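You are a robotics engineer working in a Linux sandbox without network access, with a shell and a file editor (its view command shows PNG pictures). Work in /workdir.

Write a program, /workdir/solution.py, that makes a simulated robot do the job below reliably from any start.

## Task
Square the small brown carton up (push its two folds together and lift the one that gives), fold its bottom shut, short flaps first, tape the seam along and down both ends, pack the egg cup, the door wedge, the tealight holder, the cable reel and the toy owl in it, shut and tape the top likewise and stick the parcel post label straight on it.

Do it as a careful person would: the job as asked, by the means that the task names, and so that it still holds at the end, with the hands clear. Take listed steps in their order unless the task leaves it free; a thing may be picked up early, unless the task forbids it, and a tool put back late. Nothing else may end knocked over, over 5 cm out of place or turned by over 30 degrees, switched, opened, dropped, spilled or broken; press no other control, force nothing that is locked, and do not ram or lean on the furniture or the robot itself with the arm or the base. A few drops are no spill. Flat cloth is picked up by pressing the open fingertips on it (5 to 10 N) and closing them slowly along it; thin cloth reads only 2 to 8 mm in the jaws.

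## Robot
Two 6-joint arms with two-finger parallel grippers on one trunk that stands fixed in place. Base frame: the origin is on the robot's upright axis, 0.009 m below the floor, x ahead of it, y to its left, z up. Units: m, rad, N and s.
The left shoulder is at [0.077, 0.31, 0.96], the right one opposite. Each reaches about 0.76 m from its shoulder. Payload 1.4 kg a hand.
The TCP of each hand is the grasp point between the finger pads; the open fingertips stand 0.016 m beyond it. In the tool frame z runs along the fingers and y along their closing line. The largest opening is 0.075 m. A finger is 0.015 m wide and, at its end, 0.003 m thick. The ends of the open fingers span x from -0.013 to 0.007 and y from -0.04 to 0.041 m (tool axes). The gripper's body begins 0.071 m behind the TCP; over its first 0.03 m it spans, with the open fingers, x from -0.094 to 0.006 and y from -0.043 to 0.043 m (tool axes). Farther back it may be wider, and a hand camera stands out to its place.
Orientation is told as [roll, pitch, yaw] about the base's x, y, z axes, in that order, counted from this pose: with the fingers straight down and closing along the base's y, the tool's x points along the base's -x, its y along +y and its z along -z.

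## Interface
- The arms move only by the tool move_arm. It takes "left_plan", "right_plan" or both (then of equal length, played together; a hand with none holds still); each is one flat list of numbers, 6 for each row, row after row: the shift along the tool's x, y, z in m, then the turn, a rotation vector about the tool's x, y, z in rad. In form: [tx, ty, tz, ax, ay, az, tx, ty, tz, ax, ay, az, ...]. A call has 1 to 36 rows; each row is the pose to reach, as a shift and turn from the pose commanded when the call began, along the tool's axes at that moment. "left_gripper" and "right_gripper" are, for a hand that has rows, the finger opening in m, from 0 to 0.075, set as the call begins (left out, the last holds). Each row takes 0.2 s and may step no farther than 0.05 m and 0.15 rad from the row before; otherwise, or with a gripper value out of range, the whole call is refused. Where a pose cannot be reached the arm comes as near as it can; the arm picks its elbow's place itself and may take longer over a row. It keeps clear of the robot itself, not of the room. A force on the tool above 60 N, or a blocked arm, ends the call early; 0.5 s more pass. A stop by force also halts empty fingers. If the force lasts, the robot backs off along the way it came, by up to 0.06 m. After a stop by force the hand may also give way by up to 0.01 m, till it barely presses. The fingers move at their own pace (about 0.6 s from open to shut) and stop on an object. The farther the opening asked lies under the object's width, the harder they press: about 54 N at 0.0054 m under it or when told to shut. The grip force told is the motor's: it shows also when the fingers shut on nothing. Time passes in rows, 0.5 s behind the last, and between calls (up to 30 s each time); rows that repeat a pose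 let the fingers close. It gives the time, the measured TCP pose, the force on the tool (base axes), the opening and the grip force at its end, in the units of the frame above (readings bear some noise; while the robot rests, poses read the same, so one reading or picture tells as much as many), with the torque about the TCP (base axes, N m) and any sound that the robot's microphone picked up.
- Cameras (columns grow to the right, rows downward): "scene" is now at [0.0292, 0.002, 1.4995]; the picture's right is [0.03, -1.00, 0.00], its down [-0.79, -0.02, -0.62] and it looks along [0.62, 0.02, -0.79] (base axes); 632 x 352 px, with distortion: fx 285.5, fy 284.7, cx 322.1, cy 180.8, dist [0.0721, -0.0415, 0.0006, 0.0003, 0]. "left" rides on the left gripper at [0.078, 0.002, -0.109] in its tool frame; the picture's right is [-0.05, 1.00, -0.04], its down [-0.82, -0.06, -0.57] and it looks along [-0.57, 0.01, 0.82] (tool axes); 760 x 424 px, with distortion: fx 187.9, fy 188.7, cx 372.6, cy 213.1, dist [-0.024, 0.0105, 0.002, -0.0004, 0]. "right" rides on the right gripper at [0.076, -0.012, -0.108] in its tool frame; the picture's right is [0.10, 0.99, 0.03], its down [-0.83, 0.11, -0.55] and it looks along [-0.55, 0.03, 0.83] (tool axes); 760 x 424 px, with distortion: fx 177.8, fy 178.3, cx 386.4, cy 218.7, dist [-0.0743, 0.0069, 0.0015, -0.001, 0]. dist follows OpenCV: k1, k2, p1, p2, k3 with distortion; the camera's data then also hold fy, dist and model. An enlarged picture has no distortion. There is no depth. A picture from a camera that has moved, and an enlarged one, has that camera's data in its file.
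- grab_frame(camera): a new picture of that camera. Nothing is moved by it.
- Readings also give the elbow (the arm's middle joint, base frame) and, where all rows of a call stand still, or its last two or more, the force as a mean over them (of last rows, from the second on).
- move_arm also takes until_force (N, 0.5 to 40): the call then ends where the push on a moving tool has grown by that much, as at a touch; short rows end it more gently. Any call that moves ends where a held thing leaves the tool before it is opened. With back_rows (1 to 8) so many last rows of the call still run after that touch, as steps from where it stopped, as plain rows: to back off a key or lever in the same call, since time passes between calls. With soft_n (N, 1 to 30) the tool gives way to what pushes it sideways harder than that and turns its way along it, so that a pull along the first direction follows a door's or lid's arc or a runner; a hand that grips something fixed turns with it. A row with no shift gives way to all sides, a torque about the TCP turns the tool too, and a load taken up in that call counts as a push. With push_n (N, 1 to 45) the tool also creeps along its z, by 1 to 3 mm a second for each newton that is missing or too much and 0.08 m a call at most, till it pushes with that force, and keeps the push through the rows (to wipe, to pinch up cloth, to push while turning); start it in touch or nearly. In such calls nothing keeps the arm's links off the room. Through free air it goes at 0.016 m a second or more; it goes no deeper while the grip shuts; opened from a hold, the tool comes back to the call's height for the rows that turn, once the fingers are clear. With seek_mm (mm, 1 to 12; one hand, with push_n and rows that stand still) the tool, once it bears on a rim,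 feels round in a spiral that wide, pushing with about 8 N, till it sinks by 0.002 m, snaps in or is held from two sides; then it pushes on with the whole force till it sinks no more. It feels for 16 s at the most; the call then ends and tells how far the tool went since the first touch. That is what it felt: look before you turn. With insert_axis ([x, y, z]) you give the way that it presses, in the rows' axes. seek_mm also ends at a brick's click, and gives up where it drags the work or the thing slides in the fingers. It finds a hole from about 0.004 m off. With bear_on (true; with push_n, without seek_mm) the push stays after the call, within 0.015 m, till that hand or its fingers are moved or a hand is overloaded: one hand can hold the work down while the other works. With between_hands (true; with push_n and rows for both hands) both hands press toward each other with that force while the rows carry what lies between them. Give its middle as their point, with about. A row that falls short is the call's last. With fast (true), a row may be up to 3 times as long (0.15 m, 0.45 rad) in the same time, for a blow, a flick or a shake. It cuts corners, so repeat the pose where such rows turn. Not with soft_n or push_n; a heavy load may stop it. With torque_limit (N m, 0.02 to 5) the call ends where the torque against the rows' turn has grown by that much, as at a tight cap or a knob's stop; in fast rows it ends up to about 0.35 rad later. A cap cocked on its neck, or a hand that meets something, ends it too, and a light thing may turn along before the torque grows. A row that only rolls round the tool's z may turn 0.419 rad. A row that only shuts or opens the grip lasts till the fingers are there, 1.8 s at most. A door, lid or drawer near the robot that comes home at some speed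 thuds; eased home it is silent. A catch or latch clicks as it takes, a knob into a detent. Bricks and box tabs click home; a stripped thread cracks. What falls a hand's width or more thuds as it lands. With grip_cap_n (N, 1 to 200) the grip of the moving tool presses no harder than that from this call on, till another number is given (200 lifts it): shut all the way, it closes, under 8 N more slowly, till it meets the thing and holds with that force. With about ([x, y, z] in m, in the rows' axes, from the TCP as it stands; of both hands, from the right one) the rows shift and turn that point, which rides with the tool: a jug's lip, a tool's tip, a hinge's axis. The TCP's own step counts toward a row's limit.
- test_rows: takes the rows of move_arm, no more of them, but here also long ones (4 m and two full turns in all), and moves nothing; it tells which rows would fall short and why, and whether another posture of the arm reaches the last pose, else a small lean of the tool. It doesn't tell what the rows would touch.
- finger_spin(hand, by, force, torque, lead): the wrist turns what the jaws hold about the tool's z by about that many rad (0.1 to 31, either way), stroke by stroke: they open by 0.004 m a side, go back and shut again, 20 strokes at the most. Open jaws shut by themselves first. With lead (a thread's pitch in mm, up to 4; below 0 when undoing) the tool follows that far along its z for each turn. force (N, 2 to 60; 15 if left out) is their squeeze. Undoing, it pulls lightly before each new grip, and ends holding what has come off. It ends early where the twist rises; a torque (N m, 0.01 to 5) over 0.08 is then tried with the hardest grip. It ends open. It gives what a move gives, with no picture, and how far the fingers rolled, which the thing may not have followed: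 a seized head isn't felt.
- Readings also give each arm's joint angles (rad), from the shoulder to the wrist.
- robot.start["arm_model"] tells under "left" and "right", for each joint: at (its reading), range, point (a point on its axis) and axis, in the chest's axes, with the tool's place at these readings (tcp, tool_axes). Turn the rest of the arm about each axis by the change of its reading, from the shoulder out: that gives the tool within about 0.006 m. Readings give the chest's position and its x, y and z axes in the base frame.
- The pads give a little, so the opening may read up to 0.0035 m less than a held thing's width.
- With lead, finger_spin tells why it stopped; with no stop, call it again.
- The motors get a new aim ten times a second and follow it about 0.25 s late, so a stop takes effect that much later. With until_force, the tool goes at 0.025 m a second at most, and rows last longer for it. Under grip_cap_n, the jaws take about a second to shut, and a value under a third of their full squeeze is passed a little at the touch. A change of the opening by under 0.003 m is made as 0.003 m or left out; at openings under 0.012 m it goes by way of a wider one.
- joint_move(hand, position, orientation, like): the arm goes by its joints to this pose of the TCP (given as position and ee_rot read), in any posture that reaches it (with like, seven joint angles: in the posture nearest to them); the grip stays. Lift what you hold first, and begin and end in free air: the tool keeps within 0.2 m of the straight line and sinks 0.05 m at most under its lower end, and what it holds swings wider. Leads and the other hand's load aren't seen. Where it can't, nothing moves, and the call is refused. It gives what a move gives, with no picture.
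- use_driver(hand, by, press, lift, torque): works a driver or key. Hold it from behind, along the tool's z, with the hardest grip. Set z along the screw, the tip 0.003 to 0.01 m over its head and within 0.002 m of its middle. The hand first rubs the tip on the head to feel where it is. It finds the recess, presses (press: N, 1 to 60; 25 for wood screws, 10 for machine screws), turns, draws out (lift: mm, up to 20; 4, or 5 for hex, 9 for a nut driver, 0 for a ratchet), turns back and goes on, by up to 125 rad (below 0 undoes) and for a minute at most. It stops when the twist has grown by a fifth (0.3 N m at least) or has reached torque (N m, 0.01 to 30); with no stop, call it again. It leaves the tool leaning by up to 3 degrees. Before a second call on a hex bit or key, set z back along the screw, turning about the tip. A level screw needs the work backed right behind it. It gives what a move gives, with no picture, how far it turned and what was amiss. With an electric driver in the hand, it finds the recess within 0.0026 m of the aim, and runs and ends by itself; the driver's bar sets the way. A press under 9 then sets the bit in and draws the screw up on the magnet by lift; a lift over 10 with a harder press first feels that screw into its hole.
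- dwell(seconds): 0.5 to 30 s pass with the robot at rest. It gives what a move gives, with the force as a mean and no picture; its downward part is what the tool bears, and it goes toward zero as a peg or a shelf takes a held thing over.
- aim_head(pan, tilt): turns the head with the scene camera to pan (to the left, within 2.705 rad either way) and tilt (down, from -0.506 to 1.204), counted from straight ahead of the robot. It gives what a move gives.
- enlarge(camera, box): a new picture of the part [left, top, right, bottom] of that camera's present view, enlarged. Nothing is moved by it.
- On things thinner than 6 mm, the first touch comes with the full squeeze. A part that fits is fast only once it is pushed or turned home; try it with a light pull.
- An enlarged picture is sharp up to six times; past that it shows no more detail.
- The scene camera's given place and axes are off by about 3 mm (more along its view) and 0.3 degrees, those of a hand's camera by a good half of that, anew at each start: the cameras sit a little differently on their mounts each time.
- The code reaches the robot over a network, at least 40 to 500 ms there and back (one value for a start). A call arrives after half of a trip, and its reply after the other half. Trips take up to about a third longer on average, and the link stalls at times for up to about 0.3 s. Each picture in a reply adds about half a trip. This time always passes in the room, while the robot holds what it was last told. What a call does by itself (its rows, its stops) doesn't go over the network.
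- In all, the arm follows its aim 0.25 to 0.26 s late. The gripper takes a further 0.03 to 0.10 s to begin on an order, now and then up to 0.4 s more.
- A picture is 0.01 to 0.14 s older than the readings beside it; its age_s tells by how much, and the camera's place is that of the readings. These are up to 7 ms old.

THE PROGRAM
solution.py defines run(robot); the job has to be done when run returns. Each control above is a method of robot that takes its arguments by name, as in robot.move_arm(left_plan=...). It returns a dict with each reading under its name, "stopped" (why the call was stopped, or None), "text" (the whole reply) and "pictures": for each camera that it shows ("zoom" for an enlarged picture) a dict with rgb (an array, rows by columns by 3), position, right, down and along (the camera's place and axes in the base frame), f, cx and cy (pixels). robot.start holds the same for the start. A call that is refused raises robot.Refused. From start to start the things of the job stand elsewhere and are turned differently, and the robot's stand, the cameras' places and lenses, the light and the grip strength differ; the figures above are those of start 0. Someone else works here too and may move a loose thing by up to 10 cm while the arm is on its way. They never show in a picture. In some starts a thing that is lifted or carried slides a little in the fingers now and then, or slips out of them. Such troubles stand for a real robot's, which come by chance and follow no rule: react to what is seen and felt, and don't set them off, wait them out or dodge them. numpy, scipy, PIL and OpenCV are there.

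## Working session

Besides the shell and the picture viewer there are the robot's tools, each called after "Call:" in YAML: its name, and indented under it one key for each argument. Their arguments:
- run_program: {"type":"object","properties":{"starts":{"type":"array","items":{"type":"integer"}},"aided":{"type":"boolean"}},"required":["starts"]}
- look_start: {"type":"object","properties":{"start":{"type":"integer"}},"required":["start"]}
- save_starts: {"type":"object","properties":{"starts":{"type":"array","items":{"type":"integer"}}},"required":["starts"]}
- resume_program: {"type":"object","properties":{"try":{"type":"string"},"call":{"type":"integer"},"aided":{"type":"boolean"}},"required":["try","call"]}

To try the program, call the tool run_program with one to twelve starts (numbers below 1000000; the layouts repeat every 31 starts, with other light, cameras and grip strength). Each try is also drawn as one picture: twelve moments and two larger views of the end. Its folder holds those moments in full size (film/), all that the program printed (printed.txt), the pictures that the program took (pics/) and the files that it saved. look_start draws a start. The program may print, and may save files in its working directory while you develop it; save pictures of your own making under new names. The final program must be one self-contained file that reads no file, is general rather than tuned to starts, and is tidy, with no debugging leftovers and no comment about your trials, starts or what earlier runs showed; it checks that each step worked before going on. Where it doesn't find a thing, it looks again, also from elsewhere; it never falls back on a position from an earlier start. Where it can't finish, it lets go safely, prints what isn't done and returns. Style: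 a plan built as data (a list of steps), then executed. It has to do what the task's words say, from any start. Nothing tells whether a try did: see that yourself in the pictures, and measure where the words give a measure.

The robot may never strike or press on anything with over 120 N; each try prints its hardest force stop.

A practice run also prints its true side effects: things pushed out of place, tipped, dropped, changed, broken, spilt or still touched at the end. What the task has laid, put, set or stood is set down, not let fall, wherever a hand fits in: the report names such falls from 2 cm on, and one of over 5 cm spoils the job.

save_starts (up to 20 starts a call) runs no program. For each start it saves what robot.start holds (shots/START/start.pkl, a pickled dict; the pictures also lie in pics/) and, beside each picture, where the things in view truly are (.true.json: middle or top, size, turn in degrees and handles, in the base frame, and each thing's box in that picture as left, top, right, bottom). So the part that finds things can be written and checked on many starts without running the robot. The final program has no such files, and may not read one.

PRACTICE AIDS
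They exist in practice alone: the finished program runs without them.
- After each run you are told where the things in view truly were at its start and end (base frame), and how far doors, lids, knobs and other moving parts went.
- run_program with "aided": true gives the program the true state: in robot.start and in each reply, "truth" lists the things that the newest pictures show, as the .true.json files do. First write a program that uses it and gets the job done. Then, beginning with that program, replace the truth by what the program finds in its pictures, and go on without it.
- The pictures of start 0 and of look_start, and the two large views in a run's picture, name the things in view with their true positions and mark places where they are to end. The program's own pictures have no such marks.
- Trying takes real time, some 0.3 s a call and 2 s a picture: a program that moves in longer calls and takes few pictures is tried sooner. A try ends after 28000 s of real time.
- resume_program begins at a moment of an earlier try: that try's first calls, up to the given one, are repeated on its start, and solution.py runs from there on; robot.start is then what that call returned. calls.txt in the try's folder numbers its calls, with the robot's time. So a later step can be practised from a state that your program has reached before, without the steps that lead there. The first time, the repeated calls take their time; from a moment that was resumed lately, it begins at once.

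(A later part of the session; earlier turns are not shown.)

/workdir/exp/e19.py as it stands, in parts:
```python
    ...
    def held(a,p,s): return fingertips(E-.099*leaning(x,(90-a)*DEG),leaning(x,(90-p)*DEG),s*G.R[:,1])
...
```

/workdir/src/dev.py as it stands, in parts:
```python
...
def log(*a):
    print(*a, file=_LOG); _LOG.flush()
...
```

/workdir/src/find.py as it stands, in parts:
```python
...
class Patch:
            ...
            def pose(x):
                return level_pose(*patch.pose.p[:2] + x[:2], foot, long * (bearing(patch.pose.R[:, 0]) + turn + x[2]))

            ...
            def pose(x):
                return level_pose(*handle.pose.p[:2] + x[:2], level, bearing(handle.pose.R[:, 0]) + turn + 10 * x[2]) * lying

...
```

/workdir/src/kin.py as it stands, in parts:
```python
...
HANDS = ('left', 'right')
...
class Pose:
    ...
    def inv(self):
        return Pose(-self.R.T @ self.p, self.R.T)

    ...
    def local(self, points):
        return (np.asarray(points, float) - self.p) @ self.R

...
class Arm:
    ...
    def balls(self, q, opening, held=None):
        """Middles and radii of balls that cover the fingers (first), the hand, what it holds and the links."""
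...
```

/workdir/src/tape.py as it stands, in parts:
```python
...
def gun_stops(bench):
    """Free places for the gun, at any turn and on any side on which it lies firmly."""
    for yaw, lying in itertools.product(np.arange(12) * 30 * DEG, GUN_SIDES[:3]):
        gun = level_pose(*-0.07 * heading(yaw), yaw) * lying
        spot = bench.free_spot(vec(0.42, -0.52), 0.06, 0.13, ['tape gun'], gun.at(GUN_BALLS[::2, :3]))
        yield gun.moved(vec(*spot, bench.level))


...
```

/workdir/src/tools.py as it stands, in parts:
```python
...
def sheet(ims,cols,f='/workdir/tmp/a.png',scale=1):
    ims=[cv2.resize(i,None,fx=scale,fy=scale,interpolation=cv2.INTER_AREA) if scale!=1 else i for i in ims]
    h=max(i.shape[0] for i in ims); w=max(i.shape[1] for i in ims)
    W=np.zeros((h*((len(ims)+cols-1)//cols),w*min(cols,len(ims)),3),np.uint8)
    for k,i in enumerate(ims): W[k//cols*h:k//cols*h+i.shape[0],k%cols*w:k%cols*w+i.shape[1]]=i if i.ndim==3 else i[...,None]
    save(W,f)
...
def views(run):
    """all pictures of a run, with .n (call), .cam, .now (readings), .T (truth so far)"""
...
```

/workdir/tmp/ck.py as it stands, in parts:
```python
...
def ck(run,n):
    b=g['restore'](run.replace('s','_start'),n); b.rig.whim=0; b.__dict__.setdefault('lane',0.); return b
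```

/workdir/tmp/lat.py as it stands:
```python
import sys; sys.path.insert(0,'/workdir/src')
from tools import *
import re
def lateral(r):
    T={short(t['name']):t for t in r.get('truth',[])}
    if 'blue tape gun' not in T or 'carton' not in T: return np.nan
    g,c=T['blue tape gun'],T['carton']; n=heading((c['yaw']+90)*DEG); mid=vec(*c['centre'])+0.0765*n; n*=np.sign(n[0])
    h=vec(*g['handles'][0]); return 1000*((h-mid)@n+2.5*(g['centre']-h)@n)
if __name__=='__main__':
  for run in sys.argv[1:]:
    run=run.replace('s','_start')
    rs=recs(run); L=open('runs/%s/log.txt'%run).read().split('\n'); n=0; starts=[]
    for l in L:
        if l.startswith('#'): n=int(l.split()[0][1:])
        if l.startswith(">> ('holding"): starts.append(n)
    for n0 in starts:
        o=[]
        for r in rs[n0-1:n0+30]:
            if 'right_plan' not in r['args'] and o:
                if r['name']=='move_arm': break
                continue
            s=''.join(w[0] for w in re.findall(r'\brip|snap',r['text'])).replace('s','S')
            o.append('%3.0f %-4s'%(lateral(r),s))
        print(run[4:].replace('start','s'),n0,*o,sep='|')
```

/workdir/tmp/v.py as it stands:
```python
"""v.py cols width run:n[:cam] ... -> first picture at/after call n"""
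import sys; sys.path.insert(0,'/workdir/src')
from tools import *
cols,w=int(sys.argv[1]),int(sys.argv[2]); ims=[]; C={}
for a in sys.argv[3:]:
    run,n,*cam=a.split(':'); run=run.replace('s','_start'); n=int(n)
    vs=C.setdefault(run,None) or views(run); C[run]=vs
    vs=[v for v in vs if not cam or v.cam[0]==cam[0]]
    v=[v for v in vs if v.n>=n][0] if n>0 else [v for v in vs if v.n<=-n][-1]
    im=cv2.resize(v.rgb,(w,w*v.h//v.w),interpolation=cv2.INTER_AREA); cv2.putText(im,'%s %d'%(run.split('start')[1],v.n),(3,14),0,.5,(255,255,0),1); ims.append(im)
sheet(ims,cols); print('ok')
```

```bash
cd /workdir && ./lg 065_start9 200 | grep -v '^carton\|^ true\|^item' | grep -v '^steer\|^choose' | tail -40; grep -n "^def \|^class " src/find.py src/see.py
```

```text
fine [-0.4 -0.3 2.7] 0.0101
>> ('holding', ([-0.0778, -0.005 , -0.01 ])) [-0.5 1.6 -20.8] [-0.2 -0.1 0 ] [0.458, -0.267, 0.86] 95.0 90
held [-111 0 0 109 0 0] 0.71
 !! heard: rip
>> [0.122 0.003 -0.029] [0.1 -1.2 -20.9] [-0.1 7 -2.4] [0.462, -0.26, 0.86] 97.0 90
>> [0.125 0.004 -0.050] [0.1 -1.2 -20.9] [1.4 7.8 -3.3] [0.462, -0.26, 0.86] 97.0 90
>> [0.108 0.008 0.024] [-0.3 1.8 -21.3] [3.9 1.6 -5.5] [0.463, -0.259, 0.86] 98.0 90
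>> [0.094 0.006 0.011] [-0.3 1.2 -21.1] [-0.4 0.4 -7 ] [0.463, -0.259, 0.86] 98.0 90
aside -2 lane -0
 !! heard: snap, rip, rip, rip
>> [-0.030 0.011 0.012] [-0.3 1.2 -21.1] [0.8 1.3 -8.9] [0.463, -0.259, 0.86] 98.0 90
 !! heard: snap
>> [-0.009 0.008 0.146] [-0.3 1.3 -21.2] [-4.1 -2.1 2.5] [0.463, -0.259, 0.86] 98.0 90
tape [0.29 0.29 0.29 0.29 0.29 0.29 0.29 0.29 0.29 0.29 0.22 -0.02]
XXXXX the tape has not stuck all along the seam call 501
>> [-0.1 0 0.7] [0.2 0.3 1.5] [0.463, -0.259, 0.86] 98.0 90
===== tape the bottom seam from the other end attempt 3 call 503 t 1389.3 cpu 58
gun [0.359 -0.716 0.771 49.7] 1.39 [2868, 5046]
gun [0.359 -0.717 0.771 49.6] 1.39 [2847, 4977]
gun [0.359 -0.719 0.771 50.5] 1.40 [0, 10762]
hover tape gun [0 -3 0] 0.8
take right tape gun 0.021 0.023 [1 1 -1]
grasp [-184 43.9 25.7] 0.192
XXXXX the tape gun has slid in the hand call 517
>> [0 0.3 0.9] [1.8 -1.5 -0.5] [0.463, -0.259, 0.86] 98.0 90
===== tape the bottom seam from the other end attempt 3 call 527 t 1452.1 cpu 61
gun [0.458 -0.592 0.771 53.6] 1.34 [2432, 10819]
gun [0.459 -0.593 0.771 52.6] 1.34 [2318, 10667]
gun [0.460 -0.594 0.771 53.0] 1.37 [0, 10823]
hover tape gun [1 -2 0] 0.4
take right tape gun 0.021 0.023 [2 1 2]
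gun [0.356 -0.718 0.771 49.5] 1.38 [2845, 4725]
gun [0.356 -0.718 0.771 49.1] 1.40 [2911, 4846]
gun [0.357 -0.723 0.771 50.6] 1.41 [0, 10984]
hover tape gun [1 -6 0] 1.5
take right tape gun 0.021 0.023 [1 0 0]
grasp [-181.7 47.9 26.7] 0.190
XXXXX the tape gun has slid in the hand call 556
>> [-0.1 0.6 0.7] [2 -1.1 0.3] [0.463, -0.259, 0.86] 98.0 90
===== let go attempt 0 call 557 t 1512.0 cpu 65
src/find.py:10:def shades(view, level):
src/find.py:18:def coloured(view, level, colour):
src/find.py:23:def white(view, level):
src/find.py:28:def opened(mask, size, operation=cv2.MORPH_OPEN):
src/find.py:33:def bridged(mask, size):
src/find.py:37:def millimetre(view, level):
src/find.py:42:class Patch:
src/find.py:53:def outlines(mask):
src/find.py:57:def patches(view, mask, height, least, most=1.0):
src/find.py:62:def fit_hulls(view, seen, model, spreads):
src/find.py:81:def ring(radius, z, count=24):
src/find.py:85:def level_pose(x, y, z, yaw):
src/find.py:89:def trace(view, image, points):
src/find.py:94:def see_table(view, level):
src/find.py:110:def silhouette(view, boxes, shrink):
src/find.py:118:def uncovered(view, level, shrink):
src/find.py:124:def card_votes(view, level, others, shrink):
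src/find.py:132:def search_carton(view, level, votes, shrink, carton, turns):
src/find.py:145:def fit_carton(view, level, carton):
src/find.py:157:def see_carton(view, level, others, shapes):
src/find.py:177:def flat_carton(x, y, level, yaw):
src/find.py:182:def see_level(view, carton, level):
src/find.py:192:def turned_part(*rings):
src/find.py:204:def see_item(view, level, name, floor):
src/find.py:246:def gun_boxes(gun):
src/find.py:251:def painted_gun(view, gun):
src/find.py:260:def gun_tally(view, level):
src/find.py:267:def climb(gain, start):
src/find.py:273:def see_gun(view, level, table, last):
src/find.py:294:def see_grasp(close, far, level, hand, grasp):
src/find.py:319:def paper(view, level, height, least, most):
src/find.py:326:def see_label(view, level, height, ahead=AHEAD):
src/find.py:340:def see_leaflet(view, level):
src/find.py:355:def see_tray(view, level, middle):
src/find.py:368:def taped(view, level, lid, points):
src/find.py:376:def see_ribbon(view, level, roller):
src/see.py:8:class Carton:
src/see.py:74:def ray_depths(eye, rays, boxes):
src/see.py:85:def hidden(view, points):
src/see.py:94:def sample(image, pixels):
src/see.py:101:def table_colour(view, level):
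src/see.py:114:def warmth(view, level):
src/see.py:123:def outline(view, boxes, spacing=0.008):
src/see.py:149:def on_boxes(boxes, owners, places):
src/see.py:154:def match_outline(view, image, boxes, reach):
src/see.py:175:def misfit(view, boxes, match):
src/see.py:180:def fit_outline(views, level, model, spreads, reaches):
```

```bash
cd /workdir && sed -n '232,317p;366,380p' src/find.py; ./lg 065_start9 150 | grep '^=====\|^XXXX\|^grasp\|^fine' | tail -32; cat src/dev.py | sed -n '11,36p;79,100p' | cut -c1-260
```

```text
GUN_PARTS = [(-2, 1, np.c_[vec((.055, -.02), (.055, .036), (.16, .036), (.24, -.035), (.16, -.027)), np.full(5, -0.027)]),
             (-1, 2, AXLE + ring(0.0357, -0.025)), (1, 2, HUB), (0, 3, AXLE + turned_part((.053, -.024), (.053, .026))),
             (0, 2, Box(Pose([0.005, 0, 0.002]), (0.063, 0.0105, 0.0155)).corners()),
             *[(0, 3, vec(*[(x, y, z) for x, y in ribbon for z in (-0.024, 0.024)]))
               for ribbon in (((0.247, -0.028), (0.226, -0.006)), ((0.226, -0.042), (0.171, 0.056)))]]

# What a pixel of each colour (none, steel, blue, tape) gains where it is seen hidden, plain, blue, card brown or tape brown.
GUN_GAINS = vec((0, 0, 0, 0, 0), (0, 0, -.5, 0, -.5), (0, -1.5, 1.5, -1.5, -1.5), (0, -1, -1, .5, 1))

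# How it can lie: on its side plate, with that on top, or on either edge.
GUN_SIDES = [Pose(height * UP, rot(LEFT, -rise * DEG) @ rot(AHEAD, roll * DEG))
             for height, rise, roll in ((GUN_HEIGHT, 0, 0), (0.02, 4, 180), (0.017, 6.5, 90), (0.031, 22, -90))]


def gun_boxes(gun):
    return [Box(gun * Pose([.005, 0, 0]), (.066, .013, .018)), Box(gun * Pose([.125, .0265, 0]), (.057, .053, .029)),
            Box(gun * Pose([.21, -.015, 0]), (.04, .032, .029))]


def painted_gun(view, gun):
    """The gun's colours in a picture of half the size."""
    eye, canvas = gun.local(view.pose.p), np.zeros((view.h // 2, view.w // 2), np.uint8)
    for _, colour, points in sorted(GUN_PARTS, key=lambda part: part[0] * np.sign(eye[2]) - norm(part[2].mean(0) - eye)):
        corners = np.clip(8 * view.project(gun.at(points)) - 8, -1e5, 1e5).astype(np.int32)
        cv2.fillConvexPoly(canvas, cv2.convexHull(corners), colour, shift=4)
    return canvas


def gun_tally(view, level):
    """A function that counts, for a pose of the gun, the pixels by the colour that they should have and the one that they have."""
    blue, brown, deep = (coloured(view, level, colour) for colour in (BLUE, CARD, TAPE))
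    seen = (uncovered(view, level + 0.04, 2) * (1 + blue + (2 + deep) * brown)[1::2, 1::2]).astype(np.uint8)
    return lambda gun: np.bincount((5 * painted_gun(view, gun) + seen).ravel(), minlength=20).reshape(4, 5)


def climb(gain, start):
    """Varies three lengths from this start till the gain is greatest."""
    return minimize(lambda x: -gain(x), start, method='Nelder-Mead',
                    options=dict(initial_simplex=start + 0.02 * np.eye(4, 3) - 0.005, xatol=2e-4, fatol=20)).x


def see_gun(view, level, table, last):
    """Tries the gun on each blue patch, in each way that it can lie; gives the pose that explains most blue and tape."""
    tally, fits = gun_tally(view, level), []
    for handle in patches(view, opened(coloured(view, level, BLUE), 3), level + 0.03, 0.0012, 0.012):
        if max(handle.size) < 1.3 * min(handle.size) or table.distance(handle.pose.p) > 0.09:
            continue
        for lying, turn in itertools.product(GUN_SIDES, (0, math.pi)):
            def pose(x):
                return level_pose(*handle.pose.p[:2] + x[:2], level, bearing(handle.pose.R[:, 0]) + turn + 10 * x[2]) * lying

            gun = pose(climb(lambda x: (tally(pose(x)) * GUN_GAINS).sum(), np.zeros(3)))
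            counts = tally(gun)
            shares = (counts * (GUN_GAINS > 0)).sum(1) / (counts[:, 1:].sum(1) + 0.05 * counts[2:, 1:].sum() + 10)
            share = min(shares[2] / 0.62, shares[3] / 0.45)
            unturned = last is not None and last.angle_to(gun) < 25 * DEG
            fits.append(((counts * GUN_GAINS).sum() * share * (1.5 if unturned else 1), share, gun))
    _, share, gun = max(fits, key=lambda fit: fit[0], default=(0, 0, None))
    log('gun', gun, '%.2f' % share, sorted(int(f[0]) for f in fits)[-2:])  # DEV
    return gun if share > 1 else None


def see_grasp(close, far, level, hand, grasp):
    """What has become of this grasp: the head sees whether the gun has slid far in the jaws, the hand's camera a small slide."""
    def slid(x):
        return grasp * Pose([x[0], 0, x[1]], rotv([sum(x[3:4]), 10 * x[2], sum(x[4:])]))

    def gain(x):
        return (tally(hand * slid(x).inv()) * GUN_GAINS).sum()

    tally = gun_tally(far, level)
    x = climb(gain, max(itertools.product(np.arange(-0.1, 0.015, 0.01), (0, -0.012), np.arange(-0.03, 0.11, 0.01)), key=gain))
    log('grasp', np.round(x * vec(1000, 1000, 573), 1), '%.3f' % norm(slid(x).local(AXLE) - grasp.local(AXLE)))  # DEV
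    blues = outlines(opened(coloured(close, level, BLUE), 3))
    if blues and norm(slid(x).local(AXLE) - grasp.local(AXLE)) < 0.025:
        close.arms = np.zeros((0, 3)), np.zeros(0)
        x, _ = fit_hulls(close, [Patch(close, max(blues, key=cv2.contourArea), level)],
                         lambda x: [(hand * slid(x).inv()).at(HUB)], vec(.01, .005, .05, .02, .02))
        log('fine', np.round(x[:3] * vec(1000, 1000, 573), 1), '%.4f' % _)  # DEV
    return slid(x)


# The label's axes: the origin in its middle, x from the end that is pinched to the other and z out of its print.
LABEL_LENGTH, LABEL_WIDTH, FEEDER_HEIGHT = 0.114, 0.076, 0.075
LABEL_HULL = np.vstack([ring(0.006, 0) + corner for corner in Box(Pose(np.zeros(3)), (0.051, 0.032, 0)).corners()[::2]])



def taped(view, level, lid, points):
    """At which of these points, in the lid's axes, there is tape, which is of a deeper colour than the card on both sides."""
    saturation = cv2.GaussianBlur(shades(view, level)[..., 1], (0, 0), 1.5)
    on, beside = (trace(view, saturation, lid.at(points[:, None] + np.outer((-aside, aside), LEFT))) for aside in (0.007, 0.055))
    log('tape', np.round(on.max(1) - np.median(beside.max(1)), 2))  # DEV
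    return on.max(1) > np.median(beside.max(1)) + 0.1


def see_ribbon(view, level, roller):
    """How far along this pose's y the tape runs over the roller's top, by its edge against the roller's dark end."""
    steps = np.arange(-0.05, 0.002, 0.001)
    profile = trace(view, warmth(view, level), roller.at([[(x, y, 0) for x in (-0.003, 0, 0.003, 0.006)] for y in steps])).mean(1)
    return steps[2 + (profile[4:] - profile[:-4]).argmax()] + 0.024
===== fold the short bottom flaps attempt 0 call 118 t 361.8 cpu 15
===== fold the long bottom flaps attempt 0 call 166 t 519.3 cpu 19
===== tape the bottom seam from one end attempt 0 call 201 t 644.5 cpu 24
grasp [-22.5 -4.6 1.4] 0.023
fine [-2.2 -0.2 1.3] 0.0101
===== turn the carton end for end attempt 0 call 236 t 740.6 cpu 27
===== tape the bottom seam from the other end attempt 0 call 269 t 834.1 cpu 32
grasp [-26.4 -9.2 2.1] 0.029
XXXXX the tape gun has slid in the hand call 285
===== tape the bottom seam from the other end attempt 1 call 295 t 901.3 cpu 35
grasp [-184.5 48.7 26.9] 0.193
XXXXX the tape gun has slid in the hand call 324
===== tape the bottom seam from the other end attempt 2 call 334 t 990.8 cpu 40
grasp [-189.9 15.4 18.6] 0.194
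XXXXX the tape gun has slid in the hand call 363
===== tape the bottom seam from the other end attempt 3 call 374 t 1085.0 cpu 44
grasp [-181.5 49.6 27.2] 0.190
XXXXX the tape gun has slid in the hand call 403
===== tape the bottom seam from the other end attempt 3 call 414 t 1179.1 cpu 49
grasp [-183 48.2 26.3] 0.191
XXXXX the tape gun has slid in the hand call 443
===== tape the bottom seam from the other end attempt 3 call 454 t 1274.1 cpu 54
grasp [-22.7 -3.8 2.6] 0.024
fine [-0.4 -0.3 2.7] 0.0101
XXXXX the tape has not stuck all along the seam call 501
===== tape the bottom seam from the other end attempt 3 call 503 t 1389.3 cpu 58
grasp [-184 43.9 25.7] 0.192
XXXXX the tape gun has slid in the hand call 517
===== tape the bottom seam from the other end attempt 3 call 527 t 1452.1 cpu 61
grasp [-181.7 47.9 26.7] 0.190
XXXXX the tape gun has slid in the hand call 556
===== let go attempt 0 call 557 t 1512.0 cpu 65
def _call(self, name, **k):
    if not hasattr(self, 'n'):
        self.n = 0; self.T = {_short(t['name']): dict(t, n=0) for t in self.robot.start.get('truth', [])}
    self.n += 1
    try:
        r = _call0(self, name, **k)
    except Exception as e:
        log('#%d %s REFUSED %s' % (self.n, name, e)); raise
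    extra = [l for l in r['text'].split('\n') if not l.startswith(_STD)] if name not in ('enlarge', 'grab_frame') else []
    opts = {a: (round(b, 4) if isinstance(b, float) else b) for a, b in k.items() if not a.endswith('_plan') and a not in ('position', 'orientation', 'like')}
    s = '#%d %s t=%s %s' % (self.n, name, r.get('clock'), opts or '')
    if name not in ('enlarge', 'grab_frame') and 'left_position' in r:
        for h in HANDS:
            if h + '_plan' in k or k.get('hand') == h or name == 'dwell':
                s += '\n     %s %s F%s w%.4f' % (h[0], self.pose(h), r[h + '_wrist_force'], self.width(h))
    if extra: s += '\n     !! ' + ' | '.join(extra)
    log(s)
    for t in r.get('truth', []): self.T[_short(t['name'])] = dict(t, n=self.n)
    rec = {a: b for a, b in r.items() if a != 'pictures'}
    rec['name'] = name; rec['args'] = k; rec['n'] = self.n
    rec['cams'] = {c: {a: b for a, b in p.items() if a != 'rgb'} for c, p in r.get('pictures', {}).items()}
    rec['offset'] = {h: self.offset[h].copy() for h in HANDS}
    rec['sent'] = {h: (self.sent[h].p, self.sent[h].R) for h in HANDS}
    with open('rec.pkl', 'ab') as f: pickle.dump(rec, f)
    return r
Rig.call = _call
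def state(b,tag=''):
    g=b.rig; c=g.T.get('carton'); log('>>',tag,*[np.round(g.force(h),1) for h in HANDS],*((c['centre'],c['yaw'],c['tilt'],angles(g)) if c else ()))
def compare(b,first=False):
    g=b.rig; t=g.T.get('carton'); c=b.carton
    if not t: return
    if first: g.bias=c.pose.p-(vec(*t['centre'])+0.075*heading(t['yaw']*DEG)+[0,0,.0043]); log('bias',np.round(g.bias*1000,1))
    else: log('  true',np.round((c.pose.p-g.bias-t['centre'])*1000),t['yaw'],t['tilt'],angles(g))
def true_item(b,name):
    t=b.rig.T.get(name); return t and (np.round(b.carton.pose.local(t['centre']+b.rig.bias),3),t['tilt'])
def begin_step(b,name):
    log('=====',name,'attempt',b.attempt,'call',getattr(b.rig,'n',0),'t',b.rig.now['clock'],'cpu %.0f'%time.process_time())
    if b.attempt==0 and hasattr(b.rig,'n') and name!='let go':
        b.index+=1; pickle.dump(_plain(b),open('ck_%d.pkl'%b.rig.n,'wb'))
    if b.index>=STOP or b.fails>=FAILS: raise SystemExit
def failed_step(b,trouble):
    log('XXXXX',trouble,'call',b.rig.n); b.fails+=1
    if not isinstance(trouble,Failed):
        import traceback; log(traceback.format_exc())
    if b.carton: b.view_of(b.carton.pose.p,.42); state(b)
_require=require
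def require(ok,trouble):
    if not ok and any(s in trouble for s in SOFT): log('SOFT',trouble)
```

```bash
cd /workdir && python3 tmp/v.py 2 700 065s9:-556:s 065s9:-556:r 065s9:-285:s 065s9:-285:r && echo ok
```

```text
ok
ok
```

View /workdir/tmp/a.png

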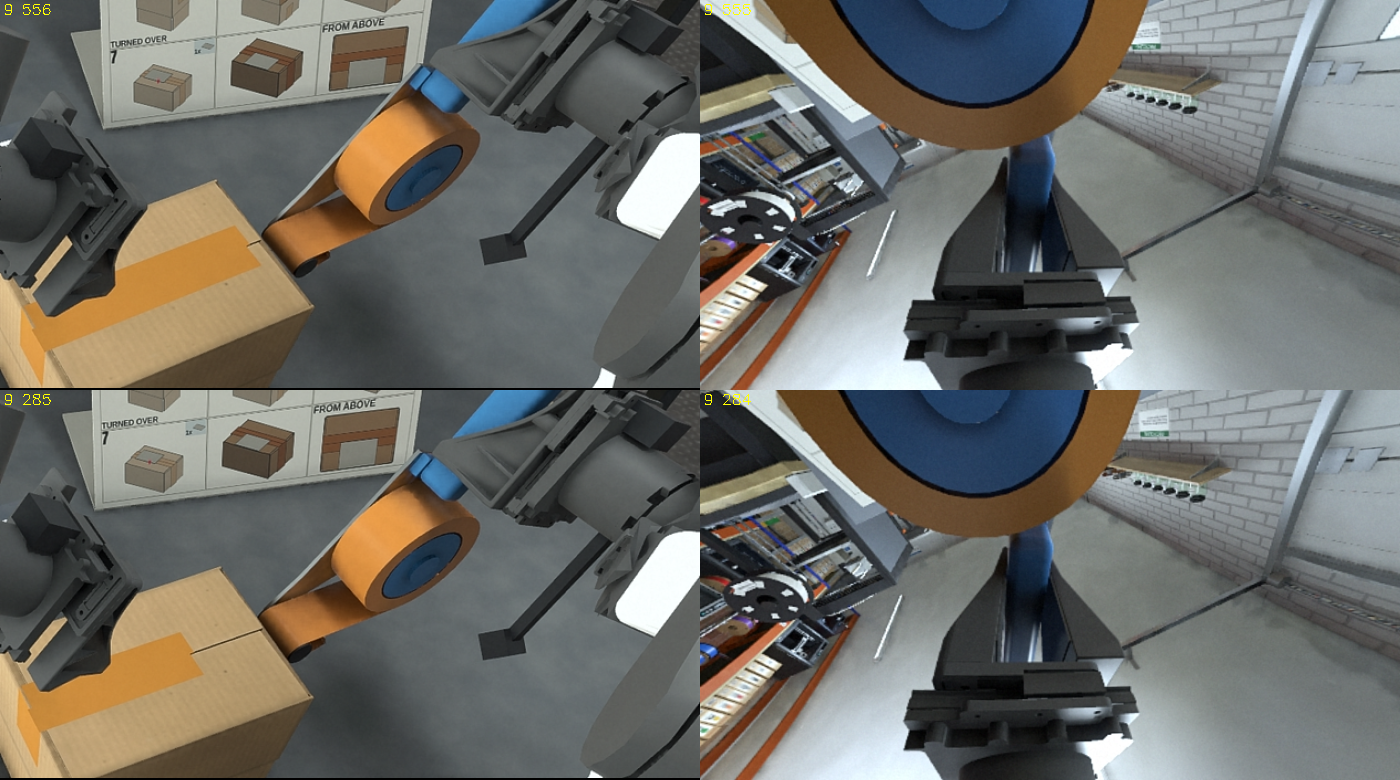

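```bash
cd /workdir && cat tmp/ck.py; sed -n 1,78p src/tools.py | grep -n "def " ; sed -n '1,40p;60,80p;108,122p' src/find.py; python3 tmp/lat.py 065s9; ls tmp/*.py | tr '\n' ' '
```

```text
"""load a checkpoint with the present solution.py: g (globals), b (bench)"""
import sys,os,runpy
sys.path.insert(0,'/workdir/src')
from tools import *
os.makedirs('/workdir/tmp/w',exist_ok=True); os.chdir('/workdir/tmp/w')
G=runpy.run_path('/workdir/solution.py'); g=G['run'].__globals__
g['log']=print
def ck(run,n):
    b=g['restore'](run.replace('s','_start'),n); b.rig.whim=0; b.__dict__.setdefault('lane',0.); return b
9:def load(f):
14:def ortho(v,frame,x0,x1,y0,y1,res,grid=None):
27:def save(im,f='/workdir/tmp/a.png'): Image.fromarray(im).save(f)
28:def sheet(ims,cols,f='/workdir/tmp/a.png',scale=1):
34:def rundir(run): return sorted(glob.glob('/workdir/runs/%s*'%run if 'start' not in run else '/workdir/runs/'+run))[0]
35:def recs(run):
41:def short(n): return n.replace('small brown carton ', '').replace('small brown ', '')
42:def views(run):
62:def P(r,h): return Pose(r[h+'_position'],from_rpy(r[h+'_ee_rot']))
63:def start(n): return pickle.load(open(f'/workdir/shots/{n}/start.pkl','rb'))
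64:def truth(n):
70:def arms_of(now,off=None):
73:def draw(v,boxes,im=None,col=(255,0,0)):
from see import *  # LOCAL

# ---------------------------------------------------------------- finding things in pictures

# A colour: its hue, how far from that it may be (degrees), and its least saturation.
CARD, TAPE, YELLOW, DEEP_YELLOW = (38, 27, 0.16), (36, 20, 0.5), (48, 17, 0.52), (48, 17, 0.65)
GREEN, BLUE, PURPLE, PINK, ANY_COLOUR = (132, 25, 0.25), (215, 24, 0.3), (278, 28, 0.2), (337, 27, 0.12), (0, 181, 0.2)


def shades(view, level):
    """Hue, saturation and brightness, with the table taken for grey."""
    if not hasattr(view, 'shades'):
        rgb, grey = cv2.GaussianBlur(view.rgb.astype(np.float32), (0, 0), 0.7), table_colour(view, level)
        view.shades = cv2.cvtColor(np.minimum(rgb / grey, 255 / grey.max()).astype(np.float32), cv2.COLOR_RGB2HSV)
    return view.shades


def coloured(view, level, colour):
    hue, saturation, brightness = np.moveaxis(shades(view, level), -1, 0)
    return (np.abs(wrap(hue - colour[0], 360)) < colour[1]) & (saturation > colour[2]) & (saturation * brightness > 0.18)


def white(view, level):
    _, saturation, brightness = np.moveaxis(shades(view, level), -1, 0)
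    return (saturation < 0.15) & (brightness > min(1.6, 0.35 + 0.65 * np.percentile(brightness, 99.5)))


def opened(mask, size, operation=cv2.MORPH_OPEN):
    disc = cv2.getStructuringElement(cv2.MORPH_ELLIPSE, (int(size) | 1,) * 2)
    return cv2.morphologyEx(mask.astype(np.uint8), operation, disc)


def bridged(mask, size):
    return opened(mask, size, cv2.MORPH_CLOSE)


def millimetre(view, level):
    """About how many pixels a millimetre on the table takes up."""
    return view.K[0, 0] / (view.pose.p[2] - level) / 1200



def fit_hulls(view, seen, model, spreads):
    """Varies model(x), which gives points for each patch, till their hulls match; gives x and the misfit in m."""
    ways = np.array([heading(a)[:2] for a in np.arange(32) * math.pi / 16])
    reaches = [(patch.pixels @ ways.T).max(0) for patch in seen]
    x = np.zeros(len(spreads))
    for _ in range(2):
        parts = model(x * spreads)
        outermost = np.vstack([part[(view.project(part) @ ways.T).argmax(0)] for part in parts])
        visible = view.shows(outermost) & ~hidden(view, outermost)
        scale = np.mean(view.pose.local(outermost)[:, 2]) / view.K[0, 0]

        def misses(x):
            gaps = np.concatenate([(view.project(part) @ ways.T).max(0) - r for part, r in zip(model(x * spreads), reaches)])
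            return scale * np.where(visible, gaps, np.minimum(gaps, 0))

        x = least_squares(lambda x: np.r_[misses(x) / 0.0015, x], x, loss='soft_l1').x
    return x * spreads, np.abs(misses(x)).mean() + 0.01 * (visible.mean() < 0.4)




def silhouette(view, boxes, shrink):
    mask = np.zeros((view.h // shrink, view.w // shrink), np.float32)
    for box in boxes:
        corners = (16 * ((view.project(box.corners()) + 0.5) / shrink - 0.5)).astype(np.int32)
        cv2.fillConvexPoly(mask, cv2.convexHull(corners), 1.0, shift=4)
    return mask


def uncovered(view, level, shrink):
    """A small picture of where the arms leave the view free."""
    pixels = (np.indices((view.w // shrink, view.h // shrink)).T + 0.5) * shrink
    return ~hidden(view, view.on_level(pixels.reshape(-1, 2), level)).reshape(pixels.shape[:2])

s9|216|  2     |  0 r   |  0 r   |  2 r   |  0 r   |  4 rrr |  1 S   
s9|484|  8     |-14 r   |-14     |-14     |-16     | -5 Srrr| -8 S   
tmp/c.py tmp/cal1.py tmp/cal2.py tmp/cal3.py tmp/cal4.py tmp/ck.py tmp/e.py tmp/f.py tmp/feas1.py tmp/fitk.py tmp/g.py tmp/hov.py tmp/lat.py tmp/lay.py tmp/map.py tmp/map2.py tmp/mv.py tmp/q.py tmp/sag.py tmp/sf.py tmp/t.py tmp/t1.py tmp/t2.py tmp/t3.py tmp/v.py tmp/v2.py tmp/w.py tmp/w2.py 
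```

```bash
cd /workdir && sed -n 28,62p src/tools.py | cut -c1-240; cat tmp/lat.py; for r in runs/06[3-5]_start*; do echo -n "${r#runs/}: "; grep -h '^grasp\|^fine' $r/log.txt | sed -E 's/ +/ /g; s/\.[0-9]*//g; s/\[ /[/; s/\] 0/]/; s/grasp /g/; s/fine /f/' | tr '\n' ' ' | cut -c1-230; echo; done | tail -24
```

```text
def sheet(ims,cols,f='/workdir/tmp/a.png',scale=1):
    ims=[cv2.resize(i,None,fx=scale,fy=scale,interpolation=cv2.INTER_AREA) if scale!=1 else i for i in ims]
    h=max(i.shape[0] for i in ims); w=max(i.shape[1] for i in ims)
    W=np.zeros((h*((len(ims)+cols-1)//cols),w*min(cols,len(ims)),3),np.uint8)
    for k,i in enumerate(ims): W[k//cols*h:k//cols*h+i.shape[0],k%cols*w:k%cols*w+i.shape[1]]=i if i.ndim==3 else i[...,None]
    save(W,f)
def rundir(run): return sorted(glob.glob('/workdir/runs/%s*'%run if 'start' not in run else '/workdir/runs/'+run))[0]
def recs(run):
    out=[]
    with open(rundir(run)+'/rec.pkl','rb') as f:
        while True:
            try: out.append(pickle.load(f))
            except EOFError: return out
def short(n): return n.replace('small brown carton ', '').replace('small brown ', '')
def views(run):
    """all pictures of a run, with .n (call), .cam, .now (readings), .T (truth so far)"""
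    fs=[f for f in sorted(glob.glob(rundir(run)+'/pics/*.png'),key=lambda f:int(os.path.basename(f).split('_')[0])) if not os.path.basename(f).startswith('000')]
    rs=recs(run); k=sum(r['name'] in('grab_frame','enlarge') for r in rs)
    out=[];now=None;T={}
    metas=[(f,json.load(open(f[:-4]+'.json'))) for f in fs]; i=0
    for r in rs:
        if 'left_position' in r: now=r
        for t in r.get('truth',[]): T[short(t['name'])]=dict(t,n=r['n'])
        if r['name'] in('grab_frame','enlarge'):
            c=list(r['cams'].values())[0]
            j=next((j for j in range(i,len(metas)) if abs(metas[j][1]['f']-c['f'])<.01 and abs(metas[j][1]['cx']-c['cx'])<.01 and np.allclose(metas[j][1]['position'],c['position'],atol=1e-5)),None)
            if j is None: continue
            i=j+1
            v=load(metas[j][0]); v.n=r['n']; v.cam=r['args']['camera']; v.now=now; v.T=dict(T); v.zoom=r['name']=='enlarge'
            if v.cam in HANDS and now:
                v.mount=P(now,v.cam).inv()*v.pose; v.q=ARM[v.cam].joints(now[v.cam+'_joint angles']); v.pose=ARM[v.cam].forward(v.q+r['offset'][v.cam])*v.mount
            if now: v.arms=arms_of(now,r['offset'])
            out.append(v)
    return out
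def P(r,h): return Pose(r[h+'_position'],from_rpy(r[h+'_ee_rot']))
import sys; sys.path.insert(0,'/workdir/src')
from tools import *
import re
def lateral(r):
    T={short(t['name']):t for t in r.get('truth',[])}
    if 'blue tape gun' not in T or 'carton' not in T: return np.nan
    g,c=T['blue tape gun'],T['carton']; n=heading((c['yaw']+90)*DEG); mid=vec(*c['centre'])+0.0765*n; n*=np.sign(n[0])
    h=vec(*g['handles'][0]); return 1000*((h-mid)@n+2.5*(g['centre']-h)@n)
if __name__=='__main__':
  for run in sys.argv[1:]:
    run=run.replace('s','_start')
    rs=recs(run); L=open('runs/%s/log.txt'%run).read().split('\n'); n=0; starts=[]
    for l in L:
        if l.startswith('#'): n=int(l.split()[0][1:])
        if l.startswith(">> ('holding"): starts.append(n)
    for n0 in starts:
        o=[]
        for r in rs[n0-1:n0+30]:
            if 'right_plan' not in r['args'] and o:
                if r['name']=='move_arm': break
                continue
            s=''.join(w[0] for w in re.findall(r'\brip|snap',r['text'])).replace('s','S')
            o.append('%3.0f %-4s'%(lateral(r),s))
        print(run[4:].replace('start','s'),n0,*o,sep='|')

064_start9: 
065_start0: g[-21 8 7] f[-0 -0 1] g[-2 -5 -3 ] f[-0 -0 1] g[-9 -1 -0] f[-1 -0 0] g[-3 -4 -2] f[-1 -0 2] g[-3 -3 -2] f[-0 -0 1] g[-2 -2 -1] f[0 -0 1] g[-2 -4 -1] f[0 -0 2] 

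065_start10: 
065_start13: g[-15 -2 0] f[-1 -0 1] g[-12 -15 18] g[-11 -3 -0] f[0 -0 0] g[-24 -2 4] g[-9 -11 17] g[-22 4 7] f[-0 -0 4] g[-12 0 1] f[-0 -0 1] 

065_start15: g[7 -1 -2] f[3 -0 1] g[6 -1 -2] f[2 -0 1] g[5 -2 -1] f[2 -0 2] g[9 -0 -2] f[2 -0 0] 

065_start16: 
065_start19: g[-7 1 -0] f[-2 0 0] g[-8 2 0] f[-3 0 -0] g[-10 -2 -1] f[-3 0 0] g[-9 -3 -0] f[-1 -0 2] 

065_start2: g[-23 -0 4] f[2 -0 3] g[-10 -2 -1] f[-0 0 2] g[-17 -3 1] f[0 -0 4] g[-16 -1 1] f[-0 -0 3] 

065_start23: g[3 1 -1] f[1 -0 0] g[6 -1 -0] f[0 -0 4] g[0 -1 -1] f[-1 -0 1] g[1 -2 -1] f[-0 -0 1] 

065_start5: g[2 -0 -2] f[-0 0 -1 ] 

065_start7: g[1 -20 10] g[-7 1 -2] f[-1 -0 0] g[-8 1 -1] f[-0 -0 0] g[-3 -8 18] g[-3 -5 15] g[-7 2 -2 ] f[-2 -0 -0] g[-9 -2 -1] f[0 -0 1] 

065_start8: g[7 -1 -3] f[1 -0 -0] g[2 2 -0] f[0 -0 -0] g[2 -1 -2] f[0 -0 -0] g[4 -1 -2] f[0 -0 -0] g[6 1 -1] f[1 -0 0] 

065_start9: g[-22 -4 1] f[-2 -0 1] g[-26 -9 2] g[-184 48 26] g[-189 15 18] g[-181 49 27] g[-183 48 26] g[-22 -3 2] f[-0 -0 2] g[-184 43 25] g[-181 47 26] 
```

```bash
cd /workdir && ./mk FAILS=12 && cat > tmp/gr.py <<'E'
from ck import *
import re,glob
def grasp_cases(run):
    R=run.replace('s','_start'); L=open('/workdir/runs/%s/log.txt'%R).read().split('\n'); n=0; ns=[]
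    for l in L:
        if l.startswith('#'): n=int(l.split()[0][1:])
        if l.startswith('grasp'): ns.append(n)
    if not ns: return []
    cks=sorted(int(f.split('ck_')[1][:-4]) for f in glob.glob('/workdir/runs/%s/ck_*.pkl'%R))
    vs={v.n:v for v in views(R)}; out=[]
    for n in ns:
        b=ck(run,max(c for c in cks if c<n)); rig=b.rig; far,close=vs[n],vs[n-1]; rig.now=far.now
        hand=rig.pose('right'); rig.held['right']=np.c_[g['TAPING'].local(g['GUN_BALLS'][:,:3]),g['GUN_BALLS'][:,3]]
        close.pose=hand*rig.lens['right']*close.mount
        far.arms=close.arms=tuple(np.concatenate(p) for p in zip(*(rig.balls(h) for h in HANDS)))
        out.append((run,n,b,hand,close,far))
    return out
if __name__=='__main__':
    ims=[]
    for run,k in (('065s9',1),('065s9',2),('065s2',0),('065s13',3),('065s13',1),('065s0',0)):
        _,n,b,hand,close,v=grasp_cases(run)[k]; level=b.level
        blue,brown,deep=(g['coloured'](v,level,g[c]) for c in ('BLUE','CARD','TAPE'))
        seen=(g['uncovered'](v,level+.04,2)*(1+blue+(2+deep)*brown)[1::2,1::2]).astype(np.uint8)
        im=np.array([(0,0,0),(90,90,90),(0,0,255),(200,180,120),(255,120,0)],np.uint8)[seen]
        p=g['painted_gun'](v,hand*g['TAPING'].inv()); e=cv2.Canny(p*60,20,40)>0; im[e]=(255,255,255)
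        ims.append(im); print(run,n,im.shape)
    sheet(ims,3)
E
cd tmp && python3 gr.py
```

```text
065s9 285 (175, 316, 3)
065s9 324 (175, 316, 3)
065s2 215 (175, 316, 3)
065s13 741 (175, 316, 3)
065s13 364 (175, 316, 3)
065s0 226 (175, 316, 3)
```

View /workdir/tmp/a.png

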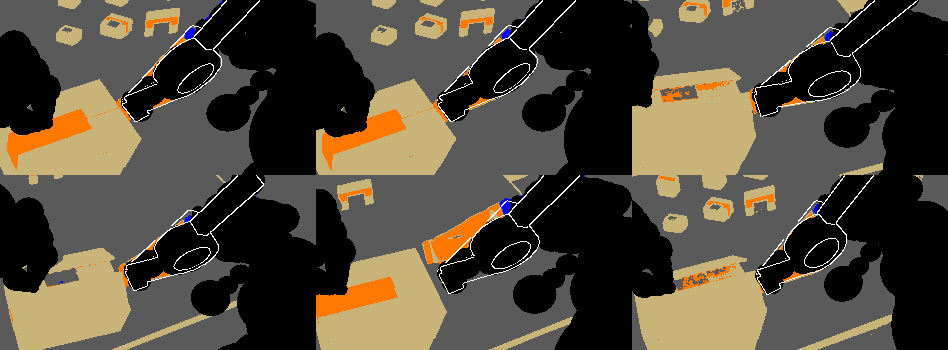

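```bash
cd /workdir && sed -n '83,93p' src/see.py; grep -n "def balls" -A22 src/kin.py; cat > tmp/t.py <<'E'
from gr import *
g['log']=lambda *a: O.append(a)
for run in ('065s9','065s2','065s13','065s7','065s15'):
    for _,n,b,hand,close,far in grasp_cases(run)[:7]:
        O=[]; rig=b.rig
        g['see_grasp'](close,far,b.level,hand,g['TAPING']); O.append(('|',''))
        rig.held['right']=None; far.arms=tuple(np.concatenate(p) for p in zip(*(rig.balls(h) for h in HANDS)))
        g['see_grasp'](close,far,b.level,hand,g['TAPING'])
        print(run,n,*[a[0][0]+str(np.round(a[1]).astype(int) if len(a[1]) else '') for a in O])
E
cd tmp; python3 t.py
```

```text
def hidden(view, points):
    """Which points the robot's arms hide in this picture."""
    middles, radii = view.arms
    d, m = points - view.pose.p, middles - view.pose.p
    along = unit(d) @ m.T
    return ((norm(m) ** 2 - along ** 2 < (radii + 0.004) ** 2) & (along > 0) & (along < norm(d)[:, None])
            & (norm(m) > radii + 0.04)).any(1)


239:    def balls(self, q, opening, held=None):
240-        """Middles and radii of balls that cover the fingers (first), the hand, what it holds and the links."""
241-        p, R, points, _ = self.chain(q)
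242-        finger = self.FINGER + [0, opening / 2, 0, 0]
243-        local = np.vstack([finger, finger * [1, -1, 1, 1], self.HAND] + ([] if held is None else [held]))
244-        middles = [p[..., None, :] + np.einsum('...ij,kj->...ki', R, local[:, :3])]
245-        for joint, shares in ((1, (0.0, 0.25, 0.5, 0.75, 1.0)), (2, (0.25, 0.5, 0.75, 1.0))):
246-            a, b = points[..., joint, None, :], points[..., joint + 1, None, :]
247-            middles.append(a + vec(*shares)[:, None] * (b - a))
248-        return np.concatenate(middles, -2), np.r_[local[:, 3], .055, .05, .045, .045, .06, .065, .05, .04, .045]
065s9 215 g[-22  -5   1] f[-2  0  1] | g[-10  -5   0] f[-2  0  1]
065s9 285 g[-26  -9   2] | g[-8 -9  0] f[1 0 3]
065s9 324 g[-184   49   27] | g[-8 -4  1] f[0 0 1]
065s9 363 g[-190   15   19] | g[-9 -5 -1] f[-2  0  0]
065s9 403 g[-182   50   27] | g[-6 -6  0] f[0 0 1]
065s9 443 g[-183   48   26] | g[-8 -5  0] f[-1  0  0]
065s9 483 g[-23  -4   3] f[0 0 3] | g[-7 -6  0] f[0 0 3]
065s2 215 g[-23   0   4] f[2 0 3] | g[-6 -2  2] f[2 0 3]
065s2 283 g[-10  -2  -1] f[-1  0  3] | g[-8  1  1] f[-1  0  3]
065s2 626 g[-17  -3   1] f[0 0 4] | g[-7 -1  2] f[0 0 4]
065s2 708 g[-17  -2   2] f[0 0 3] | g[-7 -2  2] f[0 0 3]
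065s13 290 g[-15  -3   0] f[-1  0  1] | g[-8  0  1] f[-1  0  1]
065s13 364 g[-12 -15  19] | g[-12 -10  19]
065s13 387 g[-12  -3  -1] f[0 0 0] | g[-6  1  1] f[0 0 0]
065s13 741 g[-25  -2   5] | g[-9  1  5] f[-4  0  4]
065s13 765 g[ -9 -11  17] | g[ -8 -10  16]
065s13 789 g[-23   4   8] f[0 0 4] | g[-6  0  4] f[0 0 4]
065s13 877 g[-12   0   2] f[-1  0  2] | g[-6  0  2] f[-1  0  2]
065s7 223 g[  1 -21  11] | g[  1 -22   9]
065s7 246 g[-8  1 -2] f[-1  0  1] | g[-4  8  2] f[-1  0  1]
065s7 314 g[-8  2 -1] f[0 0 1] | g[-5  5  1] f[0 0 1]
065s7 673 g[-3 -8 18] | g[-3 -6 18]
065s7 697 g[-3 -6 15] | g[-2 -2 15] f[ 1 -1 21]
065s7 751 g[-8  2 -2] f[-2  0  0] | g[-5  9  2] f[-2  0  0]
065s7 835 g[-10  -2  -1] f[1 0 1] | g[-4  4  2] f[1 0 1]
065s15 201 g[ 8 -2 -3] f[3 0 1] | g[4 1 1] f[3 0 1]
065s15 269 g[ 6 -2 -3] f[2 0 2] | g[4 2 0] f[2 0 2]
065s15 582 g[ 6 -2 -2] f[ 2 -1  3] | g[ 3 -3  0] f[ 2 -1  3]
065s15 649 g[ 9 -1 -3] f[2 0 0] | g[4 0 0] f[2 0 0]
```

```bash
cd /workdir && ./lg 065_start9 170 | sed -n '/call 454/,/call 501/p' | grep -v '^gun' | head -22; python3 - <<'E'
import sys; sys.path.insert(0,'/workdir/src')
from tools import *
print([(v.n,v.cam[0]) for v in views('065_start9') if 470<v.n<502])
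E
```

```text
===== tape the bottom seam from the other end attempt 3 call 454 t 1274.1 cpu 54
choose move_gun 1 [0.360 -0.720 0.771 50.0] [5 0 1] [5.0, 0.0, 1.0] -0.54 [0.3 2.5 0 ]
hover tape gun [2 -3 0] 0.2
take right tape gun 0.021 0.023 [3 -1 2]
hover tape gun [-1 -3 0] 1.5
take right tape gun 0.021 0.023 [1 -2 3]
choose lay_strip l [0, 65] 0.73 
carton [0.381 -0.278 0.869] yaw -84.7 corner 92.3 [2 -3 9 3 90 90 90 90] share 0.62 cover 0.97 off [0 0 0]
grasp [-22.7 -3.8 2.6] 0.024
fine [-0.4 -0.3 2.7] 0.0101
>> ('holding', ([-0.0778, -0.005 , -0.01 ])) [-0.5 1.6 -20.8] [-0.2 -0.1 0 ] [0.458, -0.267, 0.86] 95.0 90
held [-111 0 0 109 0 0] 0.71
 !! heard: rip
>> [0.122 0.003 -0.029] [0.1 -1.2 -20.9] [-0.1 7 -2.4] [0.462, -0.26, 0.86] 97.0 90
>> [0.125 0.004 -0.050] [0.1 -1.2 -20.9] [1.4 7.8 -3.3] [0.462, -0.26, 0.86] 97.0 90
>> [0.108 0.008 0.024] [-0.3 1.8 -21.3] [3.9 1.6 -5.5] [0.463, -0.259, 0.86] 98.0 90
>> [0.094 0.006 0.011] [-0.3 1.2 -21.1] [-0.4 0.4 -7 ] [0.463, -0.259, 0.86] 98.0 90
aside -2 lane -0
 !! heard: snap, rip, rip, rip
>> [-0.030 0.011 0.012] [-0.3 1.2 -21.1] [0.8 1.3 -8.9] [0.463, -0.259, 0.86] 98.0 90
 !! heard: snap
>> [-0.009 0.008 0.146] [-0.3 1.3 -21.2] [-4.1 -2.1 2.5] [0.463, -0.259, 0.86] 98.0 90
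[(471, 's'), (473, 'r'), (481, 's'), (482, 'r'), (483, 's'), (485, 's'), (490, 's'), (501, 's')]
```

```bash
cd /workdir && ./lg 065_start5 150 | sed -n '/other end attempt 0/,$p' | grep -v '^carton\|^ true\|^steer' | head -64; sed -n '145,156p' src/find.py
```

```text
===== tape the bottom seam from the other end attempt 0 call 327 t 1070.4 cpu 36
gun [0.498 -0.495 0.776 81.4] 1.31 [1297, 9096]
gun [0.496 -0.494 0.776 82.0] 1.31 [1318, 9052]
gun [0.503 -0.498 0.776 82.7] 1.40 [210, 10893]
hover tape gun [7 -4 0] 0.7
take right tape gun 0.021 0.023 [0 0 3]
choose lay_strip l [10, 45] 0.27 
 !! stopped in row 23 (right hand): the held thing left the tool; the commanded pose is now the measured one
XXXXX the move was stopped: stopped in row 23 (right hand): the held thing left the tool; the commanded pose is now the measured one call 341
>> [0.1 -0.3 -0.3] [-0.3 0.1 -4.8] [0.537, -0.161, 0.872] 94.0 90
===== tape the bottom seam from the other end attempt 1 call 345 t 1122.7 cpu 38
gun None 0.00 []
gun None 0.00 []
gun [0.622 0.295 0.776 -17.2] 0.00 [0, 0]
gun [2.4903 -1.3111 0.776 148.3] 0.00 [0, 0]
gun None 0.00 []
XXXXX the tape gun is not to be seen call 354
>> [2.2 0.1 -1.4] [0.4 -0.2 3 ] [0.537, -0.161, 0.872] 94.0 90
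===== tape the bottom seam from the other end attempt 2 call 356 t 1148.9 cpu 40
gun None 0.00 []
gun None 0.00 []
gun [0.621 0.293 0.776 -20.9] 0.00 [0, 0]
gun [0.599 0.331 0.776 -46.9] 0.00 [0, 0]
gun None 0.00 []
XXXXX the tape gun is not to be seen call 365
>> [1.5 0.1 -2.7] [0.4 -0.2 1.8] [0.537, -0.161, 0.872] 94.0 90
===== tape the bottom seam from the other end attempt 3 call 367 t 1175.3 cpu 43
gun None 0.00 []
gun None 0.00 []
gun [0.621 0.294 0.776 -21.5] 0.00 [0, 0]
gun [0.616 0.292 0.776 162.3] 0.00 [0, 0]
gun [0.766 -0.569 0.778 | -90.0 22.0 -21.3] 1.16 [3, 425]
choose move_gun 1 [0.500 -0.500 0.776 82.0] [-35 -8 -1] [-35.0, 32.0, -1.0] 1180.25 [1151.6 1183.3 0 ]
gun [0.760 -0.580 0.778 | -90.0 22.0 -24.7] 1.06 [202, 2477]
gun None 0.00 []
gun [0.759 -0.579 0.778 | -90.0 22.0 -24.6] 1.07 [201, 2426]
hover tape gun [-1 1 0] 0.1
take right tape gun 0.0 0.023 [-1 -5 1]
XXXXX the tape gun is not in the hand call 386
>> [1.6 -0.1 -2.8] [1.8 0.2 -1.5] [0.537, -0.161, 0.872] 94.0 90
===== tape the bottom seam from the other end attempt 3 call 391 t 1241.6 cpu 55
gun None 0.00 []
gun None 0.00 []
gun [0.783 -0.565 0.778 | -90.0 22.0 -36.6] 0.66 [89, 233]
gun [0.607 0.307 0.776 -23.7] 0.00 [0, 0]
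gun [0.803 -0.556 0.778 | -90.0 22.0 -31.6] 1.09 [2310, 2676]
choose move_gun 1 [0.500 -0.500 0.776 82.0] [-35 0 -1] [-35.0, 32.0, -1.0] 1179.88 [1151.1 1182.9 0 ]
gun None 0.00 []
gun None 0.00 []
gun [0.786 -0.568 0.778 | -90.0 22.0 -36.7] 0.70 [74, 250]
gun [0.669 0.303 0.776 -163.2] 0.00 [0, 0]
gun [0.796 -0.536 0.778 | -90.0 22.0 -23.5] 0.25 [0, 33]
XXXXX the tape gun is not to be seen call 411
>> [2.1 0.3 -0.5] [0.3 -0.2 2.3] [0.537, -0.161, 0.872] 94.0 90
===== tape the bottom seam from the other end attempt 3 call 413 t 1307.0 cpu 70
gun None 0.00 []
gun None 0.00 []
gun [0.786 -0.568 0.778 | -90.0 22.0 -36.7] 0.70 [74, 250]
gun [2.1000 -1.8986 0.776 129.8] 0.00 [0, 0]
gun [0.785 -0.556 0.764 | 90.0 6.5 -31.8] 1.04 [697, 835]
choose move_gun 12 [0.510 -0.590 0.767 | 0.0 4.0 -90.0] [-35 188 -1] [-35.0, 148.0, -1.0] 1171.09 [1152.1 1302.9 12.4]
gun [0.788 -0.566 0.778 | -90.0 22.0 -36.2] 0.96 [782, 1329]
gun [0.786 -0.568 0.778 | -90.0 22.0 -37.1] 0.91 [649, 1236]
gun [0.784 -0.565 0.778 | -90.0 22.0 -36.4] 0.66 [135, 156]
def fit_carton(view, level, carton):
    """The carton near this one that fits the picture best, and the share of its silhouette that fits."""
    def model(x):
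        pose = Pose(carton.pose.p + vec(*x[:2], 0), rotv(x[2:5]) @ carton.pose.R)
        return Carton(pose, carton.corner + x[5], carton.flaps + x[6:].reshape(2, 4))

    loose = np.r_[1.5, np.abs(carton.flaps.ravel() - 90 * DEG) > 0.1] * (carton.corner > 5 * DEG)
    x, share = fit_outline([view], level, lambda x: model(x).panels(), np.r_[.02, .02, .01, .01, .15, 0.1 * loose + 0.001],
                           (0.07, 0.04, 0.02, 0.01, 0.005))
    return model(x), share
```

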